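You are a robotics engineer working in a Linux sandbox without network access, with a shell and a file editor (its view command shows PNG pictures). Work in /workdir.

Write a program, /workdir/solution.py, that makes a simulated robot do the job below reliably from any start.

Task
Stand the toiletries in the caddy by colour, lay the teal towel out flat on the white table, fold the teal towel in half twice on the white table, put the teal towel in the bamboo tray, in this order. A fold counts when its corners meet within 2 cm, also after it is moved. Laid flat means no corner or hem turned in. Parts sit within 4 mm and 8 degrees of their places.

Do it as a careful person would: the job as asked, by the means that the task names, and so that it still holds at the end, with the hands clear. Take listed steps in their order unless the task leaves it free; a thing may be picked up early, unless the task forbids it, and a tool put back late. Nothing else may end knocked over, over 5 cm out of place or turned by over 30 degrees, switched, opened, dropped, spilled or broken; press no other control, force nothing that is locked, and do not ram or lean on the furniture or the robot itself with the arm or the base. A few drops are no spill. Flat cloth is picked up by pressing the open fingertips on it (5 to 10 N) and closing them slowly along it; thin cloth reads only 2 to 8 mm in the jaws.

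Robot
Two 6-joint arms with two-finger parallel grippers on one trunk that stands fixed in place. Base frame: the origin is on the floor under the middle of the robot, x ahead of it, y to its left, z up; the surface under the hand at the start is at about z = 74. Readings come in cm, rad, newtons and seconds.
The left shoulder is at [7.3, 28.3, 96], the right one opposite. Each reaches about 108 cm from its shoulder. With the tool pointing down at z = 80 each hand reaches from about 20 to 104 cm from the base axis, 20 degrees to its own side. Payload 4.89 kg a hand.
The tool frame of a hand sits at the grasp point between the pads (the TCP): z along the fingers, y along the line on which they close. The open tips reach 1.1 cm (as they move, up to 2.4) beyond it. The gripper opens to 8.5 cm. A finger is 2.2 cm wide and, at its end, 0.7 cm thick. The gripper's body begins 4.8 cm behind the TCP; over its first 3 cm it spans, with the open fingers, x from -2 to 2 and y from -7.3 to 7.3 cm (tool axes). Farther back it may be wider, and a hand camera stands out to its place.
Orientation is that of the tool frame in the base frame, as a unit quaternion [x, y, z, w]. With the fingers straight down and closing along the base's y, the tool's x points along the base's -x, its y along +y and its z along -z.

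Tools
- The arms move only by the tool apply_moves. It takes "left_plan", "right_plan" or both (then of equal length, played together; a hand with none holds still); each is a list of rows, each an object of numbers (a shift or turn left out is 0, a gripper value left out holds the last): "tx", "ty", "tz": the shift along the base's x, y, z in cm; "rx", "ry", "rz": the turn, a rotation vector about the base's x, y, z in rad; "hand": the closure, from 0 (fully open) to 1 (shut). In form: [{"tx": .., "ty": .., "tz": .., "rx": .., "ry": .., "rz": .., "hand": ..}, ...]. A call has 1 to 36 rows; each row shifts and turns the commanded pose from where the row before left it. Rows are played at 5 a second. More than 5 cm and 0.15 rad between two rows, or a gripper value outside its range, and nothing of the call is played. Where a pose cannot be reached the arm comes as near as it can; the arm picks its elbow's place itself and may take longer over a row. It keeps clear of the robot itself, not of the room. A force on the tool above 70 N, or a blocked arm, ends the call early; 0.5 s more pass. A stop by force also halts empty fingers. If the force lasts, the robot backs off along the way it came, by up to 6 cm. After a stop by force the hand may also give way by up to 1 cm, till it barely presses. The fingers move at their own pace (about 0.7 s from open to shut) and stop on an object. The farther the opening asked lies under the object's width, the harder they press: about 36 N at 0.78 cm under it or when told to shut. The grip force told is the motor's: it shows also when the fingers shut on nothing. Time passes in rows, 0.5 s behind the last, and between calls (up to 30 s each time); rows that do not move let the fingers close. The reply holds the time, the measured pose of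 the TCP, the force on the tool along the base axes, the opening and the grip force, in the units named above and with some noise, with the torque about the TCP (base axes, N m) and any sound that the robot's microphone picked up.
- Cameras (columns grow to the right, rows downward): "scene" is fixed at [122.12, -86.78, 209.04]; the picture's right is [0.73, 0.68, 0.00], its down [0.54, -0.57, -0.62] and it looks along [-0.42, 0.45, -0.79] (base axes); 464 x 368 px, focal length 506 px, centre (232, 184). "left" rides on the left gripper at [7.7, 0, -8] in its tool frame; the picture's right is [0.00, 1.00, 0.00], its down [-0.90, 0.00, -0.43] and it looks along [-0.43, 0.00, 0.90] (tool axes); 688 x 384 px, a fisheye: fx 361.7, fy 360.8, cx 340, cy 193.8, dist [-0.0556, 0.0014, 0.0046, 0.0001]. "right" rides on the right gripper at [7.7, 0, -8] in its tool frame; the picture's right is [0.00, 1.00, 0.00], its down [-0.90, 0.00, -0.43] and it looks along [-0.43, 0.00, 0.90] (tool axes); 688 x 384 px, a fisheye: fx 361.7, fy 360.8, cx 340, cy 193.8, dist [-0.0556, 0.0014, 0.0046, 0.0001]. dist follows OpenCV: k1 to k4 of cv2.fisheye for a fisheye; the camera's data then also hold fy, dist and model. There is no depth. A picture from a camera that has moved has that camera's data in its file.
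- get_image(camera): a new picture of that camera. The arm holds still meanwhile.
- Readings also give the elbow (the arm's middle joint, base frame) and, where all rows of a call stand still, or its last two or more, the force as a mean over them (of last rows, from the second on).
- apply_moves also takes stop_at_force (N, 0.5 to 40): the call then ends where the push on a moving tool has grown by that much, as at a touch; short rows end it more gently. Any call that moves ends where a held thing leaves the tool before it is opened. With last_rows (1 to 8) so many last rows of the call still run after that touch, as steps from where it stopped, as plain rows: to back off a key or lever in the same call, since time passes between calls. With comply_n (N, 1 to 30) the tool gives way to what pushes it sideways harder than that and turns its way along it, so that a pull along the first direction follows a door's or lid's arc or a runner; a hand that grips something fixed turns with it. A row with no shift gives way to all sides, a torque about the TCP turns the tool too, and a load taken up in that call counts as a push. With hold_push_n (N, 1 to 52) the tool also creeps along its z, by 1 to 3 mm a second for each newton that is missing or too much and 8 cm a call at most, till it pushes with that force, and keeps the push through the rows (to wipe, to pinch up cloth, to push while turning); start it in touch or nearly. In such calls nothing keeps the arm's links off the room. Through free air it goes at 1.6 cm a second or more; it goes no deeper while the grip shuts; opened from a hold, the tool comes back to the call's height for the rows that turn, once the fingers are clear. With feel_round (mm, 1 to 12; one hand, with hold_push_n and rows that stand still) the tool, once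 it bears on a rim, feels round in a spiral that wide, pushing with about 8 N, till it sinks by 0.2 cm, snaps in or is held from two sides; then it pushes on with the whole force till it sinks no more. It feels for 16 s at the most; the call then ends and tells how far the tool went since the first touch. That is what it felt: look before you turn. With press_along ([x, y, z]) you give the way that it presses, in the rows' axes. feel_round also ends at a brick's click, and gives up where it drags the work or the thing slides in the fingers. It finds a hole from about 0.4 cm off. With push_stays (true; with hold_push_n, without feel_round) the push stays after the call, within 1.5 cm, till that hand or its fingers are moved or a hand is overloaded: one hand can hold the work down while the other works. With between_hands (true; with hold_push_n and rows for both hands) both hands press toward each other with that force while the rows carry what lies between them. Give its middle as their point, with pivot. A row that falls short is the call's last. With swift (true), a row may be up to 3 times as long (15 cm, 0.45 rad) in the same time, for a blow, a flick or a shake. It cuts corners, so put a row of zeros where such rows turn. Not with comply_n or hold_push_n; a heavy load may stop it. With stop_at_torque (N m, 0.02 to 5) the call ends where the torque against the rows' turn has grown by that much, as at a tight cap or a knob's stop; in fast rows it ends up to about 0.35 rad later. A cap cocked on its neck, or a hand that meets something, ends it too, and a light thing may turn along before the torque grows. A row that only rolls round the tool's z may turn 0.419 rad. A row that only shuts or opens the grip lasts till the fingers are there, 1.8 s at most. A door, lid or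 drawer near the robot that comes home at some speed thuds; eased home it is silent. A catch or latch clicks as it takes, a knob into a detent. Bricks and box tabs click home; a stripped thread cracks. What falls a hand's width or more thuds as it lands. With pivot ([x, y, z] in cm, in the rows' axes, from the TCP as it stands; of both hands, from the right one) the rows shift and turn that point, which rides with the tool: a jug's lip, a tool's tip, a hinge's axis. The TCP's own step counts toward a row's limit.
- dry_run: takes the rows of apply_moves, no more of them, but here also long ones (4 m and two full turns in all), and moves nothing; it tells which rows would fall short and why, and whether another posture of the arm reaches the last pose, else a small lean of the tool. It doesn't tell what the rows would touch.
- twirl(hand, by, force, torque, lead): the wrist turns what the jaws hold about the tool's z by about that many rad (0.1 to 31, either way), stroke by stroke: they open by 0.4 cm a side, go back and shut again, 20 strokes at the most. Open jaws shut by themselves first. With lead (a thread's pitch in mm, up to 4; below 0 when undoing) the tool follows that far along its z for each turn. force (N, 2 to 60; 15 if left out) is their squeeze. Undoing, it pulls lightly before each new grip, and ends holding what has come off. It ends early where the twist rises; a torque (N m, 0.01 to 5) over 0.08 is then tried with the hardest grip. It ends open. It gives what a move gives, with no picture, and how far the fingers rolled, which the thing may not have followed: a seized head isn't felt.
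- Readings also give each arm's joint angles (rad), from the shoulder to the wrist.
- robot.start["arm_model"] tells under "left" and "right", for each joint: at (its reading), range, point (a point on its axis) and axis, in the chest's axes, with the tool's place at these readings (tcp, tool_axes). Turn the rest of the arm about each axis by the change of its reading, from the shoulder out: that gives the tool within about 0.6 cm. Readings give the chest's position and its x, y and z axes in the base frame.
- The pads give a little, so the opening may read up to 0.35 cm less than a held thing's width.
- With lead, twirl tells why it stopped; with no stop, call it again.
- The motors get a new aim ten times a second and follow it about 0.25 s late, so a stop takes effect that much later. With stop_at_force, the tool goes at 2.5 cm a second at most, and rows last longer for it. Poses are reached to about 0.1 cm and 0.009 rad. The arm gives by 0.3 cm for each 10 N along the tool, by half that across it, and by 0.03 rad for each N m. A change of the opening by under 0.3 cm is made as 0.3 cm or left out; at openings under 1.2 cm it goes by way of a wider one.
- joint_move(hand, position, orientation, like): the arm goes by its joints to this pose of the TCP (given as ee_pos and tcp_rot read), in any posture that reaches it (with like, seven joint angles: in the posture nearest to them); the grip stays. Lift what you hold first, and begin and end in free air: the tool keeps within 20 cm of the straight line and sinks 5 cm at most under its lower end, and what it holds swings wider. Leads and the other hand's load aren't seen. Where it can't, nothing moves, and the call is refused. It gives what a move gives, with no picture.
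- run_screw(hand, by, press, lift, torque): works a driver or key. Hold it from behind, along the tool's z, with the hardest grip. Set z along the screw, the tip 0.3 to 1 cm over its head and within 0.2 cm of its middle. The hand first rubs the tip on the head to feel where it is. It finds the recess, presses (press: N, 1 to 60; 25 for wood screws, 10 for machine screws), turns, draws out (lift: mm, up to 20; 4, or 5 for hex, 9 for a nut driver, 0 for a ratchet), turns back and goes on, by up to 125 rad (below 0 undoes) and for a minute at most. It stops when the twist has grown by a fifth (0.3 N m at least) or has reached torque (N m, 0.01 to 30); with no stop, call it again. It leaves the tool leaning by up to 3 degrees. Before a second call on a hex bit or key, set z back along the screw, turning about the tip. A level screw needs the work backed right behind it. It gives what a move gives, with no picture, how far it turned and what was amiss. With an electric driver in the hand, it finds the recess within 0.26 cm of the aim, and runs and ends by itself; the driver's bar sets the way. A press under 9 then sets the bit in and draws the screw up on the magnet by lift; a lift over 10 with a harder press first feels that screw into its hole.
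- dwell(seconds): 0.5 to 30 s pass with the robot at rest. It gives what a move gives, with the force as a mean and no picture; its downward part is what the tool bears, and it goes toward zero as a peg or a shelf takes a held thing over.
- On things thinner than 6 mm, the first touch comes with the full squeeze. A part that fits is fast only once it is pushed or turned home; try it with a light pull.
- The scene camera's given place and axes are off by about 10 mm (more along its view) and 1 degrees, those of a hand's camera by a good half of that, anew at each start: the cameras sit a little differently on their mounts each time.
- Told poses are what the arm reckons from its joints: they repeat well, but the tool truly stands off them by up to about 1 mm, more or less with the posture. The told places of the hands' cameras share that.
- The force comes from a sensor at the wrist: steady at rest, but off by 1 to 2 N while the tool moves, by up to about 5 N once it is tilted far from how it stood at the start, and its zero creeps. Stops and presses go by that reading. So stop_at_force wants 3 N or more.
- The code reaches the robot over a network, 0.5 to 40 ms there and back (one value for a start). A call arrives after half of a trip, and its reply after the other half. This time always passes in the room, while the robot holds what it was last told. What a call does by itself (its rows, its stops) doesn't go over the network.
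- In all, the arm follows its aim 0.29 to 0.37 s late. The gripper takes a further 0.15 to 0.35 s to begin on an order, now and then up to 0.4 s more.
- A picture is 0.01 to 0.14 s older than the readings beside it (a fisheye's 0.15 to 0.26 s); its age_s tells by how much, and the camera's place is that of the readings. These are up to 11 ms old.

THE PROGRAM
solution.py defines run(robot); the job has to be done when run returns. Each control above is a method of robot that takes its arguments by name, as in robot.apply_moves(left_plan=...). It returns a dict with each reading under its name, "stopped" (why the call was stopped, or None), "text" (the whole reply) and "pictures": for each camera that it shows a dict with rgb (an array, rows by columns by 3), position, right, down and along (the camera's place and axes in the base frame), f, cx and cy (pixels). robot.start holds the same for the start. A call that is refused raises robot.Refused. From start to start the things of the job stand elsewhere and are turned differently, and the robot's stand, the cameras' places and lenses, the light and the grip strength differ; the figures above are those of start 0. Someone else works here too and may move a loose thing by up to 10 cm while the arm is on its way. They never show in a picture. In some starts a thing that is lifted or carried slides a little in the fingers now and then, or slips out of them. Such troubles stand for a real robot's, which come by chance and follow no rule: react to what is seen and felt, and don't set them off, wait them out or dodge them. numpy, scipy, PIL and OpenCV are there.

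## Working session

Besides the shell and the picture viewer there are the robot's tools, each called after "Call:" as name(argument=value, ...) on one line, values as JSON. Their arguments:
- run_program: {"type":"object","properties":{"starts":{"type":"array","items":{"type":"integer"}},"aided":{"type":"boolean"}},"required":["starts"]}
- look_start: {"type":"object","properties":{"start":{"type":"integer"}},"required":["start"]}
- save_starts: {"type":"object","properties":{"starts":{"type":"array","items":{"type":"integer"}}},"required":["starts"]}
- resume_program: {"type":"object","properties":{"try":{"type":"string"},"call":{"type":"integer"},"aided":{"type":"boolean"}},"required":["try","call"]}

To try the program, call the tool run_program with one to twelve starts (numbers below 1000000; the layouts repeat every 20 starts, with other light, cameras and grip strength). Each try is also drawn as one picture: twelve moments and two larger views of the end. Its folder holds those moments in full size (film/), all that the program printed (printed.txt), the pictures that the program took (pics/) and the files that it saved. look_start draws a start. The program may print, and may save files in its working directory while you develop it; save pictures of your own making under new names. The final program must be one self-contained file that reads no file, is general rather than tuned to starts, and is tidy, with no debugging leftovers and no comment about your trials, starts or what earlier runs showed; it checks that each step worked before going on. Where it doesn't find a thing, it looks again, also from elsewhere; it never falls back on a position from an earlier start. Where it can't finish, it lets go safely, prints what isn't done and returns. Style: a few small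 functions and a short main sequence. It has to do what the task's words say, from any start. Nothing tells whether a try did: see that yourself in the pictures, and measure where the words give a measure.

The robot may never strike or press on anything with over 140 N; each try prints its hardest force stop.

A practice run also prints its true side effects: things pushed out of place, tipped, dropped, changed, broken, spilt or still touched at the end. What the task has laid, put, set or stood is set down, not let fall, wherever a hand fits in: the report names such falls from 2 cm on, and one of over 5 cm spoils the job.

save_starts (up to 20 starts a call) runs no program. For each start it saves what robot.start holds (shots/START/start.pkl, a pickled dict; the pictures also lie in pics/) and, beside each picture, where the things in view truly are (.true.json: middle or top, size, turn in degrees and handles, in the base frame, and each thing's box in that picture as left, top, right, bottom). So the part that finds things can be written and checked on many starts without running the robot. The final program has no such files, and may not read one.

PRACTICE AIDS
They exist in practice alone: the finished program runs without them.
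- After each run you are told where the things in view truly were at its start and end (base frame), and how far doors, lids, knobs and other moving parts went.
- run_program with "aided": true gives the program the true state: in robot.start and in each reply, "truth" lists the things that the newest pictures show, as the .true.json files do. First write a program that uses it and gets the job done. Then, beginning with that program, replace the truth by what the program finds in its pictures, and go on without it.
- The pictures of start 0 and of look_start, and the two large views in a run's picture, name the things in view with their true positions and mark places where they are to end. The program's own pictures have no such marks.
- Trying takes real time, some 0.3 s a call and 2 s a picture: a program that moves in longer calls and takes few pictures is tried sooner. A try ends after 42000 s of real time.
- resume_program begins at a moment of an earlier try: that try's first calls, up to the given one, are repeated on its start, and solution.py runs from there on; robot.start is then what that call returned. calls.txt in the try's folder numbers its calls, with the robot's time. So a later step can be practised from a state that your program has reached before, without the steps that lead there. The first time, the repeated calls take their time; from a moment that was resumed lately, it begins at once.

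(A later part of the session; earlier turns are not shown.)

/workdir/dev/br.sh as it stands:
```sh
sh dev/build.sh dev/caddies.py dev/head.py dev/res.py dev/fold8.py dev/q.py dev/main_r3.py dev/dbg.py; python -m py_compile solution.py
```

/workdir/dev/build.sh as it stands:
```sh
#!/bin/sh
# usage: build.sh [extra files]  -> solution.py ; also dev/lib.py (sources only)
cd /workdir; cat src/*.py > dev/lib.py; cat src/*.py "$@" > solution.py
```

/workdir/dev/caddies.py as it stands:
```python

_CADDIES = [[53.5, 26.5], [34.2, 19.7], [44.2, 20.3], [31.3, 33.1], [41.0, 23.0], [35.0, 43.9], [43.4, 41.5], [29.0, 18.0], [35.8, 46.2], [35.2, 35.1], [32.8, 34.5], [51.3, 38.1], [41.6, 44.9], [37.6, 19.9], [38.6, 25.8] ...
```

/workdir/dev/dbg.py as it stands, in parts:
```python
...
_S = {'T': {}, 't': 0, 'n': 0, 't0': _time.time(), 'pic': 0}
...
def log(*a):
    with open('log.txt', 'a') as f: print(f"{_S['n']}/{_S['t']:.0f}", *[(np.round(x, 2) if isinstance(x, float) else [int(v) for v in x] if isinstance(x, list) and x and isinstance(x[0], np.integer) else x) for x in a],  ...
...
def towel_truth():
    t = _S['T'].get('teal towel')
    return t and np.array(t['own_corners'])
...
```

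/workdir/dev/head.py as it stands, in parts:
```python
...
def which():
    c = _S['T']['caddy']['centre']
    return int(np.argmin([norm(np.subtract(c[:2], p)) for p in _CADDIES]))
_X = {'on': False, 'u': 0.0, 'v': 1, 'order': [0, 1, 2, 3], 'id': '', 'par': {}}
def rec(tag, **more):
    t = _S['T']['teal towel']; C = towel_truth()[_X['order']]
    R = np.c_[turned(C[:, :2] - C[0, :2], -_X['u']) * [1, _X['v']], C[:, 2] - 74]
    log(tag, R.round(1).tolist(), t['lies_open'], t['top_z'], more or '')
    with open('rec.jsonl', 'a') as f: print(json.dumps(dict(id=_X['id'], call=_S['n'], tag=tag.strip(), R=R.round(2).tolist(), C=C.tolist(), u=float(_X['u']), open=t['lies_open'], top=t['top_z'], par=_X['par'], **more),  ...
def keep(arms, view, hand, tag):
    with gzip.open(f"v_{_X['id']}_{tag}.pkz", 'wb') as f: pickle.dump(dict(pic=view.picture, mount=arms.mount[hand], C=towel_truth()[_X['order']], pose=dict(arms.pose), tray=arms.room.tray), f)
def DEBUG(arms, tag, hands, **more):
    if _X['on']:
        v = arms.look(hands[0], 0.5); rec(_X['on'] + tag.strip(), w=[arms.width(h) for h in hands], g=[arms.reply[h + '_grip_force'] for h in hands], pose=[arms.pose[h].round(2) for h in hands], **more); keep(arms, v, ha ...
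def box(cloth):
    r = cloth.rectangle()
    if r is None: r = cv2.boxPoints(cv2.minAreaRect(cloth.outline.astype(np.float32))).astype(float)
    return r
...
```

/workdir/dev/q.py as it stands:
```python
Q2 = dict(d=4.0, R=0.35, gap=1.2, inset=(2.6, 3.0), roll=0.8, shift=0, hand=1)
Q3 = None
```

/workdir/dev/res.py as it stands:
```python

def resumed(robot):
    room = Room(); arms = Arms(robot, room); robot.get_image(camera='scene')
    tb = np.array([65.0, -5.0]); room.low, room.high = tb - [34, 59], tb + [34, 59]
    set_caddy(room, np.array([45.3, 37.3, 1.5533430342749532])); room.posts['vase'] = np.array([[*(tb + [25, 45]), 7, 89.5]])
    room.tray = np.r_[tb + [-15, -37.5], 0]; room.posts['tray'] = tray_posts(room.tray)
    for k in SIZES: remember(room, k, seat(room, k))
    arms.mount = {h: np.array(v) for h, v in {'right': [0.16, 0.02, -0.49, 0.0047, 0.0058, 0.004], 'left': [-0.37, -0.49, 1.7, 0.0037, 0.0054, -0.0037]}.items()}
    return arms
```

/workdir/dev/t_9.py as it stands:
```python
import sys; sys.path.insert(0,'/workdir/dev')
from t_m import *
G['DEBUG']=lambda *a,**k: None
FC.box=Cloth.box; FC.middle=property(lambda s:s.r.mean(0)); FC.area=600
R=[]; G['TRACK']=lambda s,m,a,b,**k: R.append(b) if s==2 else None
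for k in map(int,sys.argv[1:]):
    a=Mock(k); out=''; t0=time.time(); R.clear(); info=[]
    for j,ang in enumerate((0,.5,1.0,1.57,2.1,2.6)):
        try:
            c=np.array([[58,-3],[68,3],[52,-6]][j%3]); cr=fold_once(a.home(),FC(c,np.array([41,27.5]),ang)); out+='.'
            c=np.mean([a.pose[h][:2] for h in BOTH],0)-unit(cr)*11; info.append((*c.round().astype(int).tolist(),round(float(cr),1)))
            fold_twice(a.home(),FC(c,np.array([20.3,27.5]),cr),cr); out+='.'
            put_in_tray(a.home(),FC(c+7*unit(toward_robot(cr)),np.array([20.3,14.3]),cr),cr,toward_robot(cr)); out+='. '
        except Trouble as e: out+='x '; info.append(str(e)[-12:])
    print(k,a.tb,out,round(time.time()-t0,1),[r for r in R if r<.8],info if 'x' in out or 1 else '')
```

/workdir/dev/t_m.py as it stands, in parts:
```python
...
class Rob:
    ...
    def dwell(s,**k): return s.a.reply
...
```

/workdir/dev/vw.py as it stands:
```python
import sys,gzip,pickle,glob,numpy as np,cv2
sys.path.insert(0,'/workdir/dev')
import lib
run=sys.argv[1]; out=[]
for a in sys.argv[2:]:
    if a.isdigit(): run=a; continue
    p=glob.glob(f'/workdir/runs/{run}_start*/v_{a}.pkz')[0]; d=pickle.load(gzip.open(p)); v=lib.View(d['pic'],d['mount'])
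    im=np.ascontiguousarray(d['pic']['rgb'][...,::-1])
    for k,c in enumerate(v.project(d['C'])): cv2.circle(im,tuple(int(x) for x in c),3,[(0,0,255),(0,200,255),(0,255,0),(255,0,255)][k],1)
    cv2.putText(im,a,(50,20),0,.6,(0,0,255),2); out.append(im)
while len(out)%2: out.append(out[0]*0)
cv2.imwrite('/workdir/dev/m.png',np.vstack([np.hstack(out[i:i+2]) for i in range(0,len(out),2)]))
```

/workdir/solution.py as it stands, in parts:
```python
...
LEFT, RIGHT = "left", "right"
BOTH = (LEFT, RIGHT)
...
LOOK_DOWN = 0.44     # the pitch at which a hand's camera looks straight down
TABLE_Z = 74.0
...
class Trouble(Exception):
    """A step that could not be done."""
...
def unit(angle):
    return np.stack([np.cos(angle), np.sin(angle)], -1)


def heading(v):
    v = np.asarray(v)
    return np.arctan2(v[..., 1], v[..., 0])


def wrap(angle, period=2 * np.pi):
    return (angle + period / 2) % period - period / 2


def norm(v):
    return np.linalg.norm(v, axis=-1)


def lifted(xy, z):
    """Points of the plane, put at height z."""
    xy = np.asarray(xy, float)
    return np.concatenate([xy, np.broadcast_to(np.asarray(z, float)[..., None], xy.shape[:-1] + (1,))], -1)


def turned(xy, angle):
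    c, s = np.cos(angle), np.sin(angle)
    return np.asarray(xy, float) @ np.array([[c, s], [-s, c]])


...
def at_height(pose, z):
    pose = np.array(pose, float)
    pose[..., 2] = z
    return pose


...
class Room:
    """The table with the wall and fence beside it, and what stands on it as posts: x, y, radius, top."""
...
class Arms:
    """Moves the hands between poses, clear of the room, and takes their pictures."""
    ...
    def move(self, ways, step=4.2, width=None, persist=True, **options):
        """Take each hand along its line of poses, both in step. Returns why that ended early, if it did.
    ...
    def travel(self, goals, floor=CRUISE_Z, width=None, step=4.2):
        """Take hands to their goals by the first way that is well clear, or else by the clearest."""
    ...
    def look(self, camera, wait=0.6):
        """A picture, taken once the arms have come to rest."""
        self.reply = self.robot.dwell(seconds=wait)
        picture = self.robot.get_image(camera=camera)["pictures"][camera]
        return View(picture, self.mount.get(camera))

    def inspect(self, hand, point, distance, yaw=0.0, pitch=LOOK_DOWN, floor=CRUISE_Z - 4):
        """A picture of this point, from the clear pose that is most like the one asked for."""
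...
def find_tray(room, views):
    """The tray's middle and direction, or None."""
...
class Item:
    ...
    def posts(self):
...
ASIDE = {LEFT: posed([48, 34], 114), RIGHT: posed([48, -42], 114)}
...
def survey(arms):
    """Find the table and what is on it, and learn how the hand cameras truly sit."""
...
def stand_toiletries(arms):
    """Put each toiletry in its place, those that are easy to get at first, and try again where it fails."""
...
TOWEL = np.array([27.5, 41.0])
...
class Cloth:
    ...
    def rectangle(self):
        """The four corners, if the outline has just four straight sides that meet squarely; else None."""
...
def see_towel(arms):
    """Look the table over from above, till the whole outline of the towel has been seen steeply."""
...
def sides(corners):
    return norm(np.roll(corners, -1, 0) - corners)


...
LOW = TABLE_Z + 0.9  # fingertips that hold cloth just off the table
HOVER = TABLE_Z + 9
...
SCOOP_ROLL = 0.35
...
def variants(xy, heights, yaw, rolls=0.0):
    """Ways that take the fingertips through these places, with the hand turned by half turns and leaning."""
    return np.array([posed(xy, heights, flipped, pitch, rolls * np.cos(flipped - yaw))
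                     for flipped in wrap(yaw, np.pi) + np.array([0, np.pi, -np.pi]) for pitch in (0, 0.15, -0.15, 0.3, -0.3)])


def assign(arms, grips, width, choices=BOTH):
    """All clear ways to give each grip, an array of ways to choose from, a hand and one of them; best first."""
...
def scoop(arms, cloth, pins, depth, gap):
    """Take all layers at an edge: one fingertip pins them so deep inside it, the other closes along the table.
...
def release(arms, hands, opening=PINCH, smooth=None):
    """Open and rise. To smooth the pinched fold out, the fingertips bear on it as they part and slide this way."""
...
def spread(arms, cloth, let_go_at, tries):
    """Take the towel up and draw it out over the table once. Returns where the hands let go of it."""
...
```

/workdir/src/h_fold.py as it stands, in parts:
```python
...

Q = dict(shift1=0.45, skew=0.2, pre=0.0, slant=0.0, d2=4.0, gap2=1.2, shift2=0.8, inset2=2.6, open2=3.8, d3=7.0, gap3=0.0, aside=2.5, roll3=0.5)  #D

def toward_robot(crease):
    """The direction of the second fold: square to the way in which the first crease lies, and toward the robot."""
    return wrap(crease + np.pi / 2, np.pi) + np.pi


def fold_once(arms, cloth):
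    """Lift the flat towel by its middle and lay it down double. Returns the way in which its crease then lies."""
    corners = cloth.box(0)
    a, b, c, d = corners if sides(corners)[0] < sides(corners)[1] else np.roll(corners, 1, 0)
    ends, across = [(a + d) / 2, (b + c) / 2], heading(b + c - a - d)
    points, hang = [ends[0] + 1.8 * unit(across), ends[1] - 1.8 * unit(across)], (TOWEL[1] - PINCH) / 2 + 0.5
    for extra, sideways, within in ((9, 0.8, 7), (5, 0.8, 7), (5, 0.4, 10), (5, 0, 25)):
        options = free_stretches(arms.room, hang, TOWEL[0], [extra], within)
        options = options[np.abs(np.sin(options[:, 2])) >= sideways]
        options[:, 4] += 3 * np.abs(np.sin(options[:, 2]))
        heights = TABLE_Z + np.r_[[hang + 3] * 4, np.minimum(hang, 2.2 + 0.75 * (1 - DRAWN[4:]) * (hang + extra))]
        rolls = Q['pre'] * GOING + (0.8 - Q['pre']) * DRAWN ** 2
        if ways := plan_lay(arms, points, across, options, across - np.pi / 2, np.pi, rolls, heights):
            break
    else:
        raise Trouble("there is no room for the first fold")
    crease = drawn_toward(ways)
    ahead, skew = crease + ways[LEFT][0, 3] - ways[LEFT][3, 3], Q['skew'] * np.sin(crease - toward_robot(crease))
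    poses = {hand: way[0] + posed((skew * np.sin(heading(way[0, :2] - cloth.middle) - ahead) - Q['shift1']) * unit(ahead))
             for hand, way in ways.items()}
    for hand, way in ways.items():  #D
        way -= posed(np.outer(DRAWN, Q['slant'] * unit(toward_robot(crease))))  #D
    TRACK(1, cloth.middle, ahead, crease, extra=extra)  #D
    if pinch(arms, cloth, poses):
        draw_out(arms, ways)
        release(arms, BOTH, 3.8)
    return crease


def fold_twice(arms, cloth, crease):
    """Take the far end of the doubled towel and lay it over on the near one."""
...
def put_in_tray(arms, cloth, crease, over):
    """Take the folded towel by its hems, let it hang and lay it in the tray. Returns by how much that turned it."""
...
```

```bash
cd /workdir && sed -i 's/in ((9, 0.8, 7), (5, 0.8, 7), (5, 0.4, 10), (5, 0, 25)):/in ((9, 0.95, 7), (5, 0.95, 8), (5, 0.6, 10), (5, 0, 25)):/' src/h_fold.py && cat > dev/track.py <<'E'
def g1(a): return ' '.join(f'{v:.1f}' for v in np.ravel(a))
def TRACK(stage, centre, a, b, **more):
    if 'teal towel' not in _S['T']: return
    C = towel_truth()[:, :2] - centre
    if stage == 1:
        _X.update(order=sorted(range(4), key=lambda k: (C[k] @ unit(a + np.pi / 2) > 0, C[k] @ unit(a) < 0)), u=b + np.pi, v=np.sign(np.sin(toward_robot(b) - b - np.pi)), on='1', crease=b); _X['o1'] = _X['order']; rec('1before', turn=b - a, crease=b, **more)
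    elif stage == 2:
        o = _X.get('o1', [0, 1, 2, 3])
        if C[o[0]] @ unit(a) < 0: o = o[2:] + o[:2]
        _X.update(order=[o[0], o[1], o[3], o[2]], u=a, v=np.sign(unit(a + np.pi / 2) @ C.mean(0)), on='2'); rec('2before', roll=b, mid=centre)
    elif stage == 3: _X['on'] = '3'; rec('3before', pitch=b)
    else: _X['u'] += a
def views(arms, cloth, tag, which=(0, 1, 2), corners=slice(0, 4)):
    C = towel_truth()[_X['order']]; c = C[corners].mean(0); hand = LEFT if c[1] > 3 else RIGHT; yaw = heading(cloth.middle - c[:2])
    arms.travel({h: ASIDE[h] for h in BOTH if h != hand})
    for k, (p, yaw, pitch, distance) in enumerate(((c, 0, LOOK_DOWN, 24), (lifted(cloth.middle, 75), 0, LOOK_DOWN, 32), (c, wrap(yaw), -0.35, 22))):
        if k in which: keep(arms, arms.inspect(hand, p, distance, yaw, pitch, floor=80), hand, f'{tag}view{k}')
def pat(arms, cloth, crease, over, force):
    c = max(cloth.box(0), key=lambda c: c @ (unit(over) - unit(crease))); p = c - 1.9 * unit(over) + 2.0 * unit(crease)
    for ways in assign(arms, [variants(p, (LOW + 1, HOVER), over)], 2.0)[:1]:
        (hand, way), = ways.items()
        arms.travel({h: way[1] if h == hand else ASIDE[h] for h in BOTH}, floor=HOVER + 3, width=1.5)
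        arms.move({hand: [at_height(way[0], TABLE_Z + 5)]}); arms.move({hand: [at_height(way[0], TABLE_Z + 0.8)]}, step=0.3, stop_at_force=force); z = arms.pose[hand][2]
        arms.robot.dwell(seconds=1.0); arms.move({hand: [way[1]]}, step=1.0); arms.look(hand); rec('2pat', z=z - 74)
E
cat > dev/main_x8.py <<'E'
N = 60
def params(i):
    pick = lambda j, opts: opts[np.random.default_rng(j + 100 * (i // 12)).permutation(12)[i % 12] % len(opts)]
    d2, gap2 = pick(5, ((4.0, 1.2), (4.0, 1.2), (3.2, 1.2), (5.0, 1.2)))
    d3, aside = pick(8, ((7.0, 2.5), (7.0, 2.5), (7.0, 0.0), (5.5, 2.5)))
    return dict(shift1=0.45, skew=pick(1, (0.0, 0.2, 0.4)), pre=pick(2, (0.0, 0.0, 1.1)), slant=pick(3, (0, 0, 1.5)), d2=d2, gap2=gap2, shift2=pick(6, (0.6, 1.0)), inset2=pick(7, (2.0, 2.8)), open2=pick(11, (3.0, 3.8)),
                d3=d3, gap3=pick(9, (0.0, 0.0, 1.25)), aside=aside, roll3=0.5, pat=pick(10, (0, 6)))
def cycle(arms, i):
    let_go_at = np.zeros((0, 2)); P = params(i); Q.update(P); _X.update(on=False, id=i, par=P); log('PAR', i, P); room = arms.room
    for tries in range(16):
        cloth = see_towel(arms); r = cloth.rectangle(); log('SEEN', _S['T']['teal towel']['lies_open'], None if r is None else sides(r))
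        if r is not None and (np.sort(sides(r)) > np.repeat(TOWEL, 2) - 1.0 - 0.8 * (tries > 3)).all(): break
        let_go_at = spread(arms, cloth, let_go_at, tries)
    else: return
    _X['order'] = [0, 1, 2, 3]; rec('0done', box=sides(r).round(1), tries=tries)
    def done(f):
        cloth = see_towel(arms); rec(f'{f}done', area=round(cloth.area), box=cloth.box(_X['u']), rect=cloth.rectangle() is not None, z=cloth.z); np.save(f'o_{i}_{f}.npy', cloth.outline)
        return cloth, towel_truth()[_X['order']][:, :2]
    crease = fold_once(arms, cloth); cloth, C = done(1); over = toward_robot(crease)
    views(arms, cloth, '1a', (0,), slice(0, 2)); views(arms, cloth, '1b', (0,), slice(2, 4))
    if max(norm(C[0] - C[1]), norm(C[2] - C[3])) > 3: return
    fold_twice(arms, cloth, crease); cloth, C = done(2)
    if np.ptp(C, axis=0).max() > 8: return
    if P['pat']: pat(arms, cloth, crease, over, P['pat'])
    views(arms, cloth, '2')
    tray = find_tray(room, [arms.inspect(RIGHT, lifted(room.tray[:2], TABLE_Z), 40)]); room.tray = room.tray if tray is None else tray
    put_in_tray(arms, cloth, crease, over); cloth, C = done(3); views(arms, cloth, '3')
def run(robot):
    if 'resumed' in globals(): return cycle(resumed(robot), CYCLE)
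    arms = Arms(robot, Room()); room = arms.room
    survey(arms); n = which()
    try: stand_toiletries(arms)
    except Trouble as e: log('TROUBLE', e)
    room.posts.pop("towel", None)
    for k in range(N // 12):
        try: cycle(arms, (n + 8) % 20 % 12 + 12 * k)
        except Exception as e: log('TROUBLE', _tb.format_exc()); release(arms, BOTH)
        if _time.time() - _S['t0'] > 7500: break
E
echo "CYCLE = 0" > dev/q.py; sh dev/build.sh dev/caddies.py dev/head.py dev/res.py dev/track.py dev/q.py dev/main_x8.py dev/dbg.py; python -c "
import solution as s
for i in range(12): print(i, s.params(i))"
```

```text
0 {'shift1': 0.45, 'skew': 0.4, 'pre': 1.1, 'slant': 1.5, 'd2': 4.0, 'gap2': 1.2, 'shift2': 0.6, 'inset2': 2.0, 'open2': 3.0, 'd3': 5.5, 'gap3': 0.0, 'aside': 2.5, 'roll3': 0.5, 'pat': 6}
1 {'shift1': 0.45, 'skew': 0.4, 'pre': 0.0, 'slant': 0, 'd2': 5.0, 'gap2': 1.2, 'shift2': 0.6, 'inset2': 2.0, 'open2': 3.0, 'd3': 5.5, 'gap3': 1.25, 'aside': 2.5, 'roll3': 0.5, 'pat': 6}
2 {'shift1': 0.45, 'skew': 0.2, 'pre': 0.0, 'slant': 1.5, 'd2': 4.0, 'gap2': 1.2, 'shift2': 0.6, 'inset2': 2.0, 'open2': 3.0, 'd3': 7.0, 'gap3': 0.0, 'aside': 2.5, 'roll3': 0.5, 'pat': 6}
3 {'shift1': 0.45, 'skew': 0.2, 'pre': 0.0, 'slant': 0, 'd2': 5.0, 'gap2': 1.2, 'shift2': 0.6, 'inset2': 2.0, 'open2': 3.8, 'd3': 7.0, 'gap3': 0.0, 'aside': 2.5, 'roll3': 0.5, 'pat': 6}
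4 {'shift1': 0.45, 'skew': 0.4, 'pre': 1.1, 'slant': 0, 'd2': 3.2, 'gap2': 1.2, 'shift2': 1.0, 'inset2': 2.8, 'open2': 3.0, 'd3': 7.0, 'gap3': 0.0, 'aside': 2.5, 'roll3': 0.5, 'pat': 0}
5 {'shift1': 0.45, 'skew': 0.0, 'pre': 0.0, 'slant': 0, 'd2': 4.0, 'gap2': 1.2, 'shift2': 0.6, 'inset2': 2.8, 'open2': 3.8, 'd3': 7.0, 'gap3': 0.0, 'aside': 0.0, 'roll3': 0.5, 'pat': 0}
6 {'shift1': 0.45, 'skew': 0.2, 'pre': 1.1, 'slant': 0, 'd2': 3.2, 'gap2': 1.2, 'shift2': 1.0, 'inset2': 2.0, 'open2': 3.0, 'd3': 7.0, 'gap3': 1.25, 'aside': 0.0, 'roll3': 0.5, 'pat': 6}
7 {'shift1': 0.45, 'skew': 0.0, 'pre': 0.0, 'slant': 0, 'd2': 5.0, 'gap2': 1.2, 'shift2': 1.0, 'inset2': 2.8, 'open2': 3.8, 'd3': 5.5, 'gap3': 1.25, 'aside': 2.5, 'roll3': 0.5, 'pat': 0}
8 {'shift1': 0.45, 'skew': 0.4, 'pre': 0.0, 'slant': 0, 'd2': 4.0, 'gap2': 1.2, 'shift2': 0.6, 'inset2': 2.0, 'open2': 3.8, 'd3': 7.0, 'gap3': 1.25, 'aside': 2.5, 'roll3': 0.5, 'pat': 6}
9 {'shift1': 0.45, 'skew': 0.2, 'pre': 0.0, 'slant': 1.5, 'd2': 3.2, 'gap2': 1.2, 'shift2': 1.0, 'inset2': 2.8, 'open2': 3.8, 'd3': 7.0, 'gap3': 0.0, 'aside': 2.5, 'roll3': 0.5, 'pat': 0}
10 {'shift1': 0.45, 'skew': 0.0, 'pre': 1.1, 'slant': 0, 'd2': 4.0, 'gap2': 1.2, 'shift2': 1.0, 'inset2': 2.8, 'open2': 3.8, 'd3': 7.0, 'gap3': 0.0, 'aside': 0.0, 'roll3': 0.5, 'pat': 0}
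11 {'shift1': 0.45, 'skew': 0.0, 'pre': 0.0, 'slant': 1.5, 'd2': 4.0, 'gap2': 1.2, 'shift2': 1.0, 'inset2': 2.8, 'open2': 3.0, 'd3': 7.0, 'gap3': 0.0, 'aside': 2.5, 'roll3': 0.5, 'pat': 0}
```

```bash
cd /workdir && echo "CYCLE = 3" > dev/q.py; sh dev/build.sh dev/caddies.py dev/head.py dev/res.py dev/track.py dev/q.py dev/main_x8.py dev/dbg.py
```

```text
(no output)
```

Call:
resume_program(try="015_start38", call=304, aided=true)

```text
start 38: the program ran to its end; ended at 736 s after 146 calls; force stops 0; side effects: none; picture: runs/029_start38/film.png
truly, at the start (base frame, cm): caddy middle [45.3, 37.3, 75.8], turned 89.0 degrees; shampoo miniature middle [63.8, 43.8, 79.0], turned -124.0 degrees; shower gel miniature middle [62.3, 27.2, 78.6], turned 53.0 degrees; lotion miniature middle [68.7, 8.4, 78.4], turned -4.0 degrees; after-sun miniature middle [41.3, 17.1, 78.2], turned 111.0 degrees; wrapped soap middle [74.8, 24.5, 77.3], turned -31.0 degrees; teal towel middle [49.2, -9.2, 76.1], its own corners [[43.7, 0.8, 74.5], [41.0, -10.1, 74.5], [40.0, -21.0, 74.6], [45.9, -1.0, 79.2]], 28% lying open; white table top [65.0, -5.0, 74.0], turned -90.0 degrees; bamboo tray top [50.0, -42.5, 74.5], turned -90.0 degrees; round vase middle [90.0, 40.0, 81.6], turned -90.0 degrees
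truly, at the end (base frame, cm): caddy middle [45.3, 37.3, 75.8], turned 89.0 degrees; shampoo miniature middle [45.1, 27.3, 79.8], turned -124.0 degrees; shower gel miniature middle [45.2, 32.3, 79.4], turned 54.0 degrees; lotion miniature middle [45.3, 37.3, 79.2], turned -4.0 degrees; after-sun miniature middle [45.4, 42.3, 79.0], turned 111.0 degrees; wrapped soap middle [45.5, 47.4, 78.1], turned -91.0 degrees; teal towel middle [50.1, -42.7, 75.6], its own corners [[60.3, -49.4, 76.0], [60.0, -49.9, 75.2], [59.1, -49.5, 74.8], [60.3, -47.7, 76.9]], 27% lying open; white table top [65.0, -5.0, 74.0], turned -90.0 degrees; bamboo tray top [50.0, -42.5, 74.5], turned -90.0 degrees; bamboo tray middle [50.0, -42.5, 75.2], turned -90.0 degrees
```

```bash
cd /workdir; cut -c1-260 runs/029_start38/log.txt
```

```text
1/518 PAR 3 {'shift1': 0.45, 'skew': 0.2, 'pre': 0.0, 'slant': 0, 'd2': 5.0, 'gap2': 1.2, 'shift2': 0.6, 'inset2': 2.0, 'open2': 3.8, 'd3': 7.0, 'gap3': 0.0, 'aside': 2.5, 'roll3': 0.5, 'pat': 6}
8/522    cloth 2 1121 0.77
8/522 SEEN 1.0 [27.49 41.23 27.53 41.63]
8/522 0done [[0.0, 0.0, 0.3], [-27.5, -1.0, 0.4], [-28.6, 40.9, 0.3], [-0.9, 41.2, 0.6]] 1.0 74.8 {'box': array([27.5, 41.2, 27.5, 41.6]), 'tries': 0}
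8/522    plan [[46.9, -2.9], [70.8, -2.3]] {'right': [[46.9, -2.9, 95.7, 0.0, 0.0, 0.0], [42.0, -18.5, 95.7, 0.0, 0.0, 0.0], [42.0, 9.2, 76.2, 0.0, 0.0, -0.8]], 'left': [[70.8, -2.3, 95.7, 0.0, 0.0, 0.0], [66.0, -18.5, 95.7, 0.0, 0.0, 0.0], [66.0, 9.2, 76.2, 0
8/522 1before [[0.0, -0.0, 0.6], [41.2, -0.9, 0.3], [0.3, 27.7, 0.3], [42.2, 26.6, 0.4]] 1.0 74.8 {'turn': np.float64(-0.022016503841975066), 'crease': np.float64(1.5707963267948992), 'extra': 9}
14/528    drift [([-0.0, -0.0], 3), ([-0.0, -0.0], 2)]
19/551    pinch [('right', np.float64(74.4), 0.76), ('left', np.float64(74.3), 0.44)]
22/558    stretch 23.83 24.41 2.6
25/561 1up [[0.0, -0.0, 2.5], [2.3, -0.2, 2.2], [0.7, 27.2, 2.2], [4.1, 27.3, 2.4]] 0.05 97.0 {'w': [0.6, 0.44], 'g': [5.8, 23.8], 'pose': [array([ 41.76, -18.53,  95.7 ,   0.01,  -0.01,  -0.  ]), array([ 66.17, -18.54,  95.56,   0.  ,  -0.  ,   0.  ])]}
28/567 1down [[0.0, -0.0, 0.3], [1.3, 0.0, 0.5], [0.1, 27.8, 0.3], [1.5, 27.8, 0.8]] 0.5 77.4 {'w': [0.44, 0.4], 'g': [23.5, 23.6], 'pose': [array([41.78,  9.15, 76.19, -0.  , -0.01, -0.8 ]), array([66.23,  9.26, 76.37, -0.  , -0.  , -0.8 ])]}
37/582    cloth 2 579 0.86
37/582 1done [[0.0, -0.0, 0.3], [1.3, 0.0, 0.5], [0.1, 27.8, 0.3], [1.5, 27.9, 0.8]] 0.52 76.3 {'area': 584, 'box': array([[ 39.69, -10.36],
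       [ 67.71,  -9.96],
       [ 67.77,  10.51],
       [ 39.36,  10.35]]), 'rect': True, 'z': np.float64(74.63590255453005)}
49/592 2before [[0.0, 0.0, 0.3], [0.1, 1.4, 0.8], [-27.8, 1.5, 0.5], [-27.8, 0.2, 0.3]] 0.52 76.3 {'roll': 0.8, 'mid': array([53.63,  0.16])}
55/599    drift [([-0.0, -0.0], 7), ([-0.2, -0.4], 3)]
59/612    stack 0.4 [0.6 0.5 4.1]
59/612    stack 0.41 [-0.3  0.8  5.3]
63/618 2pinched [[0.0, 0.0, 0.3], [0.1, 1.3, 0.8], [-24.0, 1.5, 1.1], [-23.7, 0.3, 0.3]] 0.46 77.0 {'w': [1.44, 1.52], 'g': [7.1, 8.9], 'pose': [array([63.42, -7.9 , 74.51,  1.58,  0.  ,  0.2 ]), array([63.22,  8.07, 74.58, -1.56, -0.  , -0.21])]}
66/624 2down [[0.0, 0.0, 0.3], [0.0, 1.4, 0.7], [-3.7, 1.6, 3.4], [-4.9, 0.3, 2.5]] 0.26 77.8 {'w': [1.24, 1.24], 'g': [2.2, 1.8], 'pose': [array([44.02, -8.41, 76.23,  1.58, -0.  , -0.8 ]), array([43.66,  8.44, 76.34, -1.56, -0.01,  0.8 ])]}
75/638    cloth 2 294 0.86
75/638 2done [[0.0, 0.0, 0.3], [0.1, 1.4, 0.8], [-0.4, 1.5, 1.6], [-1.7, 0.4, 2.6]] 0.26 77.7 {'area': 293, 'box': array([[ 38.43,  10.5 ],
       [ 39.1 , -10.52],
       [ 52.15,  -9.99],
       [ 51.5 ,  10.73]]), 'rect': True, 'z': np.float64(75.15477786093345)}
83/650 2pat [[0.0, 0.0, 0.3], [0.1, 1.4, 0.8], [-0.4, 1.5, 1.5], [-1.6, 0.4, 2.4]] 0.26 77.7 {'z': np.float64(1.3500047999904012)}
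101/667 3before [[0.0, 0.0, 0.3], [0.1, 1.4, 0.8], [-0.4, 1.5, 1.5], [-1.6, 0.4, 2.4]] 0.26 77.7 {'pitch': np.float64(0.0)}
105/671    drift [([0.4, -0.0], 9)]
107/678    stack 0.96 [-0.4  0.1  3.3]
111/686 3pinched [[0.0, 0.0, 0.8], [-0.2, 0.6, 1.1], [-0.8, 0.9, 1.7], [-1.5, 0.1, 5.9]] 0.22 80.2 {'w': [1.68], 'g': [20.9], 'pose': [array([43.49, -3.93, 75.02,  0.03, -0.  ,  0.35])]}
116/698 3up [[0.0, 0.0, 18.5], [0.2, 0.5, 20.6], [-0.3, 0.8, 21.0], [-0.9, -0.7, 24.8]] 0.09 98.9 {'w': [1.4], 'g': [15.4], 'pose': [array([ 37.49, -44.92,  93.6 ,   1.57,   0.  ,   0.2 ])]}
119/703 3down [[0.0, 0.0, 1.3], [0.1, 1.1, 3.1], [-0.4, 1.5, 3.5], [-0.8, 0.9, 7.7]] 0.23 81.7 {'w': [1.4], 'g': [14.6], 'pose': [array([ 54.7 , -44.86,  76.7 ,   1.57,  -0.  ,   0.49])]}
128/716    cloth 2 302 0.58
132/720    cloth 3 292 0.87
132/720 3done [[0.0, 0.0, 0.8], [0.4, 0.9, 1.2], [-0.1, 1.2, 2.0], [-1.8, 1.2, 2.9]] 0.27 77.5 {'area': 290, 'box': array([[ 39.6, -49.6],
       [ 60.8, -49.6],
       [ 60.8, -35. ],
       [ 39.6, -35. ]]), 'rect': False, 'z': np.float64(75.6623672308641)}
146/736 wall 1452
```

```bash
cd /workdir && cat > dev/fold9.py <<'E'
def fold_over(arms, cloth, toward, P, stage):
    a, b, c, d = cloth.box(toward + np.pi)
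    depth, along, over = P['d'], unit(heading(b - a)), unit(heading(c + d - a - b))
    shares = np.array([0, 0.03, 0.25, 0.45, 0.55, 0.75, 0.9, 1]); skew = P['skew'] * unit(toward_robot(toward))
    lines = [(first + aside + depth * over, last + aside + skew - (depth - P['shift']) * over)
             for first, last, aside in ((a, d, P['inset'] * along), (b, c, -P['inset'] * along))]
    heights = LOW + P['z'] * shares + P['slope'] * np.minimum(shares, 1 - shares) * norm(lines[0][0] - lines[0][1]) + 1.5 * (shares > 0) * (shares < 0.4)
    for roll in (P['roll'], 0.65, 0.5):
        rolls = np.interp(shares, [0, 0.5, 1], [-SCOOP_ROLL, 0.1, roll])
        grips = [variants(p + np.outer(shares, q - p), heights, heading(over) + np.pi / 2, rolls) for p, q in lines]
        for ways in assign(arms, grips, 4.0)[:1]:
            if stage == 1:
                C = towel_truth()[:, :2] - cloth.middle; h = heading(over)
                _X.update(order=sorted(range(4), key=lambda k: (C[k] @ along > 0, C[k] @ over < 0)), u=h, v=np.sign(np.sin(toward_robot(h) - h)), on='1'); _X['o1'] = _X['order']; rec('1before', roll=roll, over=h)
            else: TRACK(2, cloth.middle, heading(over), roll)
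            hands = sorted(ways, key=lambda h: norm(ways[h][0, :2] - towel_truth()[:, :2].mean(0)))
            if scoop(arms, cloth, {hand: way[0] for hand, way in ways.items()}, depth, P['gap']):
                DEBUG(arms, "pinched", hands)
                arms.move({hand: way[1:] for hand, way in ways.items()}, step=1.6)
                DEBUG(arms, "down", hands)
                release(arms, BOTH, P['open'])
            return
    raise Trouble("there is no room for the fold")
E
cat > dev/main_r4.py <<'E'
_rec = rec
def rec(tag, **more):
    _rec(tag, **more); C = towel_truth()[_X['order']]; R = np.c_[turned(C[:, :2] - C[0, :2], -_X['u']) * [1, _X['v']], C[:, 2] - 74]
    print(tag, 'c0', g1(C[0, :2]), 'x', g1(R[1:, 0]), 'y', g1(R[1:, 1]), 'z', g1(R[:, 2]), 'w', g1(more.get('w', [])), 'g', g1(more.get('g', [])), more.get('roll', ''))
def run(robot):
    arms = resumed(robot); cloth = see_towel(arms)
    fold_over(arms, cloth, T1, P1, 1); cloth = see_towel(arms); rec('1done')
    if not P2: return views(arms, cloth, '1a', (2,), slice(0, 2))
    fold_over(arms, cloth, toward_robot(T1), P2, 2); cloth = see_towel(arms); rec('2done')
    if not P3: return views(arms, cloth, '2', (2,))
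    Q.update(P3); put_in_tray(arms, cloth, T1 + np.pi, toward_robot(T1)); cloth = see_towel(arms); rec('3done'); views(arms, cloth, '3', (2,))
E
cat > dev/q.py <<'E'
T1 = -1.57
P1 = dict(d=4.0, gap=0.6, skew=0.8, shift=0.3, inset=2.6, z=1.0, slope=0.8, roll=0.8, open=3.4)
P2 = None
P3 = None
E
echo 'sh dev/build.sh dev/caddies.py dev/head.py dev/res.py dev/track.py dev/fold9.py dev/q.py dev/main_r4.py dev/dbg.py; python -m py_compile solution.py' > dev/br.sh; sh dev/br.sh
```

```text
(no output)
```

Call:
resume_program(try="015_start38", call=304, aided=true)

```text
start 38: the program ran to its end; ended at 577 s after 40 calls; force stops 0; side effects: none; picture: runs/030_start38/film.png
truly, at the start (base frame, cm): caddy middle [45.3, 37.3, 75.8], turned 89.0 degrees; shampoo miniature middle [63.8, 43.8, 79.0], turned -124.0 degrees; shower gel miniature middle [62.3, 27.2, 78.6], turned 53.0 degrees; lotion miniature middle [68.7, 8.4, 78.4], turned -4.0 degrees; after-sun miniature middle [41.3, 17.1, 78.2], turned 111.0 degrees; wrapped soap middle [74.8, 24.5, 77.3], turned -31.0 degrees; teal towel middle [49.2, -9.2, 76.1], its own corners [[43.7, 0.8, 74.5], [41.0, -10.1, 74.5], [40.0, -21.0, 74.6], [45.9, -1.0, 79.2]], 28% lying open; white table top [65.0, -5.0, 74.0], turned -90.0 degrees; bamboo tray top [50.0, -42.5, 74.5], turned -90.0 degrees; round vase middle [90.0, 40.0, 81.6], turned -90.0 degrees
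truly, at the end (base frame, cm): caddy middle [45.3, 37.3, 75.8], turned 89.0 degrees; shampoo miniature middle [45.1, 27.3, 79.8], turned -124.0 degrees; shower gel miniature middle [45.2, 32.3, 79.4], turned 54.0 degrees; lotion miniature middle [45.3, 37.3, 79.2], turned -4.0 degrees; after-sun miniature middle [45.4, 42.3, 79.0], turned 111.0 degrees; wrapped soap middle [45.5, 47.4, 78.1], turned -91.0 degrees; teal towel middle [58.7, -14.0, 74.6], its own corners [[72.8, -24.5, 74.3], [45.2, -24.6, 74.4], [45.3, -23.1, 75.7], [71.6, -24.4, 75.6]], 51% lying open; white table top [65.0, -5.0, 74.0], turned -90.0 degrees; bamboo tray top [50.0, -42.5, 74.5], turned -90.0 degrees; bamboo tray middle [50.0, -42.5, 75.2], turned -90.0 degrees
1before c0 73.1 -23.0 x -41.2 0.4 -41.6 y -0.1 27.5 27.6 z 0.3 0.6 0.4 0.3 w  g  0.8
1pinched c0 73.1 -22.8 x -38.2 0.1 -37.9 y 0.1 27.8 26.9 z 0.3 0.2 0.4 0.3 w 0.8 0.5 g 7.0 6.0 
1down c0 72.9 -23.5 x -5.6 -0.4 -4.3 y 2.0 27.6 27.4 z 0.3 2.1 0.4 1.8 w 0.7 0.5 g 4.1 6.0 
1done c0 72.8 -24.5 x -0.1 -0.5 -2.0 y 1.2 27.6 27.5 z 0.3 1.6 0.4 1.7 w  g
```

```bash
cd /workdir; grep stack runs/030_start38/log.txt; python dev/vw.py 030 _1pinched _1down _1aview2 029 3_3view2
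```

```text
18/541    stack 0.13 [ 0.2 -0.7  0.9]
18/541    stack 0.14 [0.5 0.4 3.5]
```

View /workdir/dev/m.png

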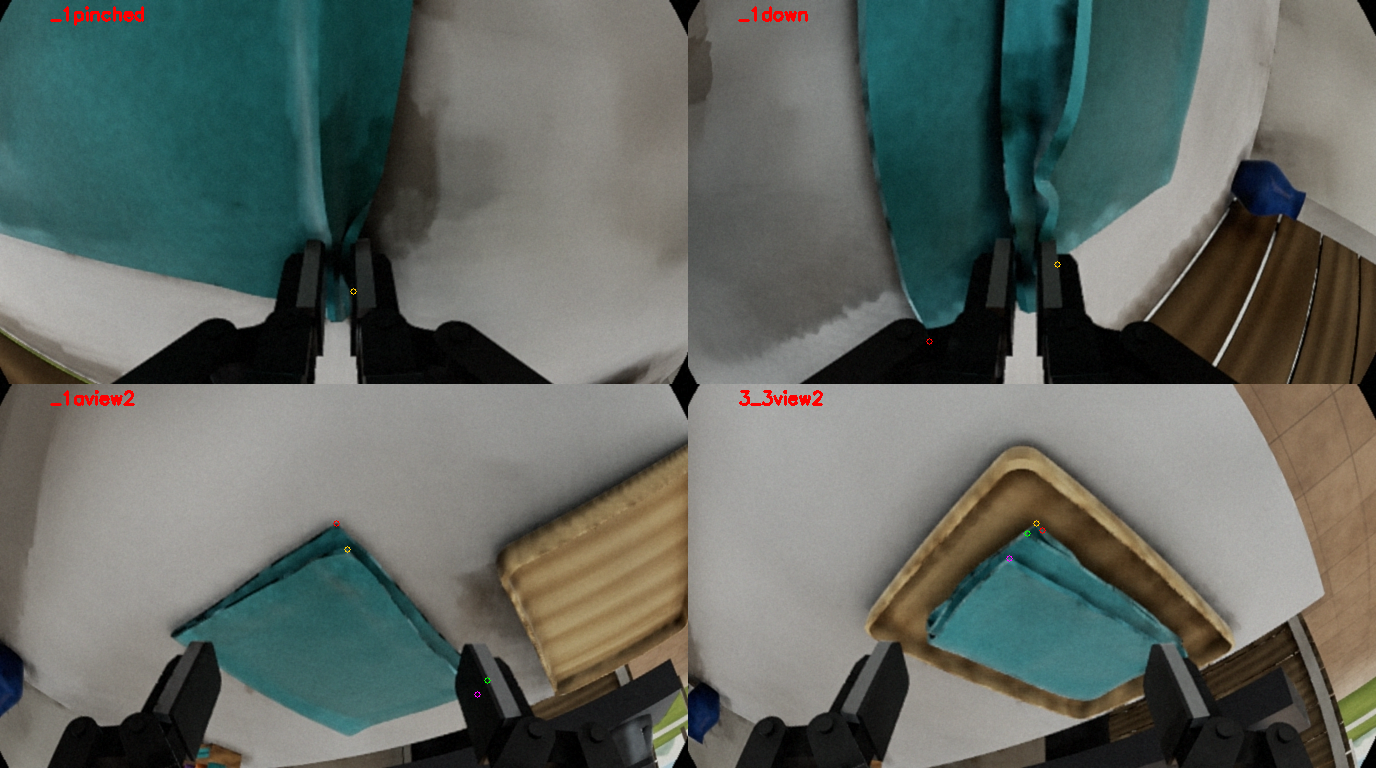

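```bash
cd /workdir && python - <<'E'
p='dev/main_x8.py'; s=open(p).read()
a=s.index("    d2, gap2 = pick"); b=s.index("def cycle")
s=s[:a]+'''    d2 = pick(5, (3.2, 4.0, 5.0))
    d3, aside = pick(8, ((7.0, 2.5), (7.0, 4.0), (7.0, 0.0), (5.5, 2.5)))
    return dict(shift1=pick(1, (0.0, 0.45, 0.7)), skew=0, pre=pick(2, (0.8, 1.05, 1.05)), slant=0, d2=d2, gap2=pick(3, (1.2, 1.2, 0.9)), shift2=pick(6, (0.9, 1.4)), inset2=pick(7, (2.0, 2.8)), open2=pick(11, (3.0, 3.8)),
                d3=d3, gap3=pick(9, (0.0, 1.25)), aside=aside, roll3=pick(12, (0.5, 0.8)), pat=pick(10, (0, 0, 8)))
'''+s[b:]
s=s.replace("views(arms, cloth, '1a', (0,), slice(0, 2)); views(arms, cloth, '1b', (0,), slice(2, 4))","views(arms, cloth, '1', (1,))")
open(p,'w').write(s)
p='src/h_fold.py'; s=open(p).read()
s=s.replace("pre=0.0","pre=1.05").replace("skew=0.2","skew=0.0")
open(p,'w').write(s)
E
sh dev/build.sh; (timeout 560 python dev/t_9.py 0 2 12 14 16 18 > /tmp/a.txt &  timeout 560 python dev/t_9.py 1 3 13 15 17 19 > /tmp/b.txt; wait; cat /tmp/a.txt /tmp/b.txt)
```

```text
0 [ 70. -10.] ... ... ... ... ... ...  3.9 [] [(59, -15, -1.8), (59, -9, 1.6), (59, -9, 1.6), (59, -9, 1.6), (59, -9, 1.6), (59, -9, 1.6)]
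2 [65. -5.] ... ... ... ... ... ...  4.0 [0.5, 0.5, 0.65, 0.5] [(64, -7, -1.8), (64, -7, -1.8), (62, -12, -1.8), (64, -7, -1.8), (53, -9, 1.8), (53, -9, 1.8)]
12 [65.  0.] ... ... ... ... ... ...  4.3 [] [(57, -2, -1.8), (57, -2, -1.8), (57, -2, -1.8), (56, 1, 1.6), (56, 1, 1.6), (56, 1, 1.6)]
14 [65. -5.] ... ... ... ... ... ...  4.4 [] [(59, -7, -1.8), (59, -7, -1.8), (59, -7, -1.8), (56, -4, 1.6), (56, -4, 1.6), (56, -4, 1.6)]
16 [65.  5.] ... ... ... ... ... ...  4.0 [] [(57, 3, -1.8), (57, 3, -1.8), (57, 3, -1.8), (56, 6, 1.6), (56, 6, 1.6), (56, 6, 1.6)]
18 [65. -5.] ... ... ... ... ... ...  4.0 [] [(59, -7, -1.8), (57, -8, -1.6), (57, -8, -1.6), (56, -4, 1.6), (56, -4, 1.6), (56, -4, 1.6)]
1 [ 55. -10.] ... ... ... ... ... ...  4.3 [] [(54, -10, 1.3), (54, -10, 1.3), (54, -10, 1.3), (51, -12, 1.6), (51, -12, 1.6), (51, -12, 1.6)]
3 [55. -5.] ... ... ... ... ... ...  4.1 [] [(49, -5, 1.3), (52, -8, -1.6), (52, -8, -1.6), (51, -4, 1.6), (51, -4, 1.6), (51, -4, 1.6)]
13 [ 60. -10.] ... ... ... ... ... ...  3.7 [0.65] [(59, -12, -1.8), (56, -12, 1.6), (56, -12, 1.6), (56, -12, 1.6), (56, -12, 1.6), (56, -12, 1.6)]
15 [60.  0.] ... ... ... ... ... ...  5.1 [] [(57, -2, -1.8), (57, -2, -1.8), (57, -2, -1.8), (59, -2, 1.6), (59, -2, 1.6), (59, -2, 1.6)]
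17 [60.  0.] ... ... ... ... ... ...  4.1 [0.5, 0.5, 0.5] [(57, -2, -1.8), (57, -2, -1.8), (57, -2, -1.8), (57, 3, -1.8), (57, 3, -1.8), (57, 3, -1.8)]
19 [ 60. -10.] ... ... ... ... ... ...  5.1 [0.65, 0.65, 0.65, 0.65, 0.65] [(59, -12, -1.8), (59, -12, -1.8), (56, -10, 1.3), (59, -10, 1.3), (59, -10, 1.3), (59, -10, 1.3)]
```

```bash
cd /workdir && sh dev/build.sh dev/caddies.py dev/head.py dev/track.py dev/main_x8.py dev/dbg.py; python -m py_compile solution.py; rm -rf dev/src_031; cp -r src dev/src_031
```

```text
(no output)
```

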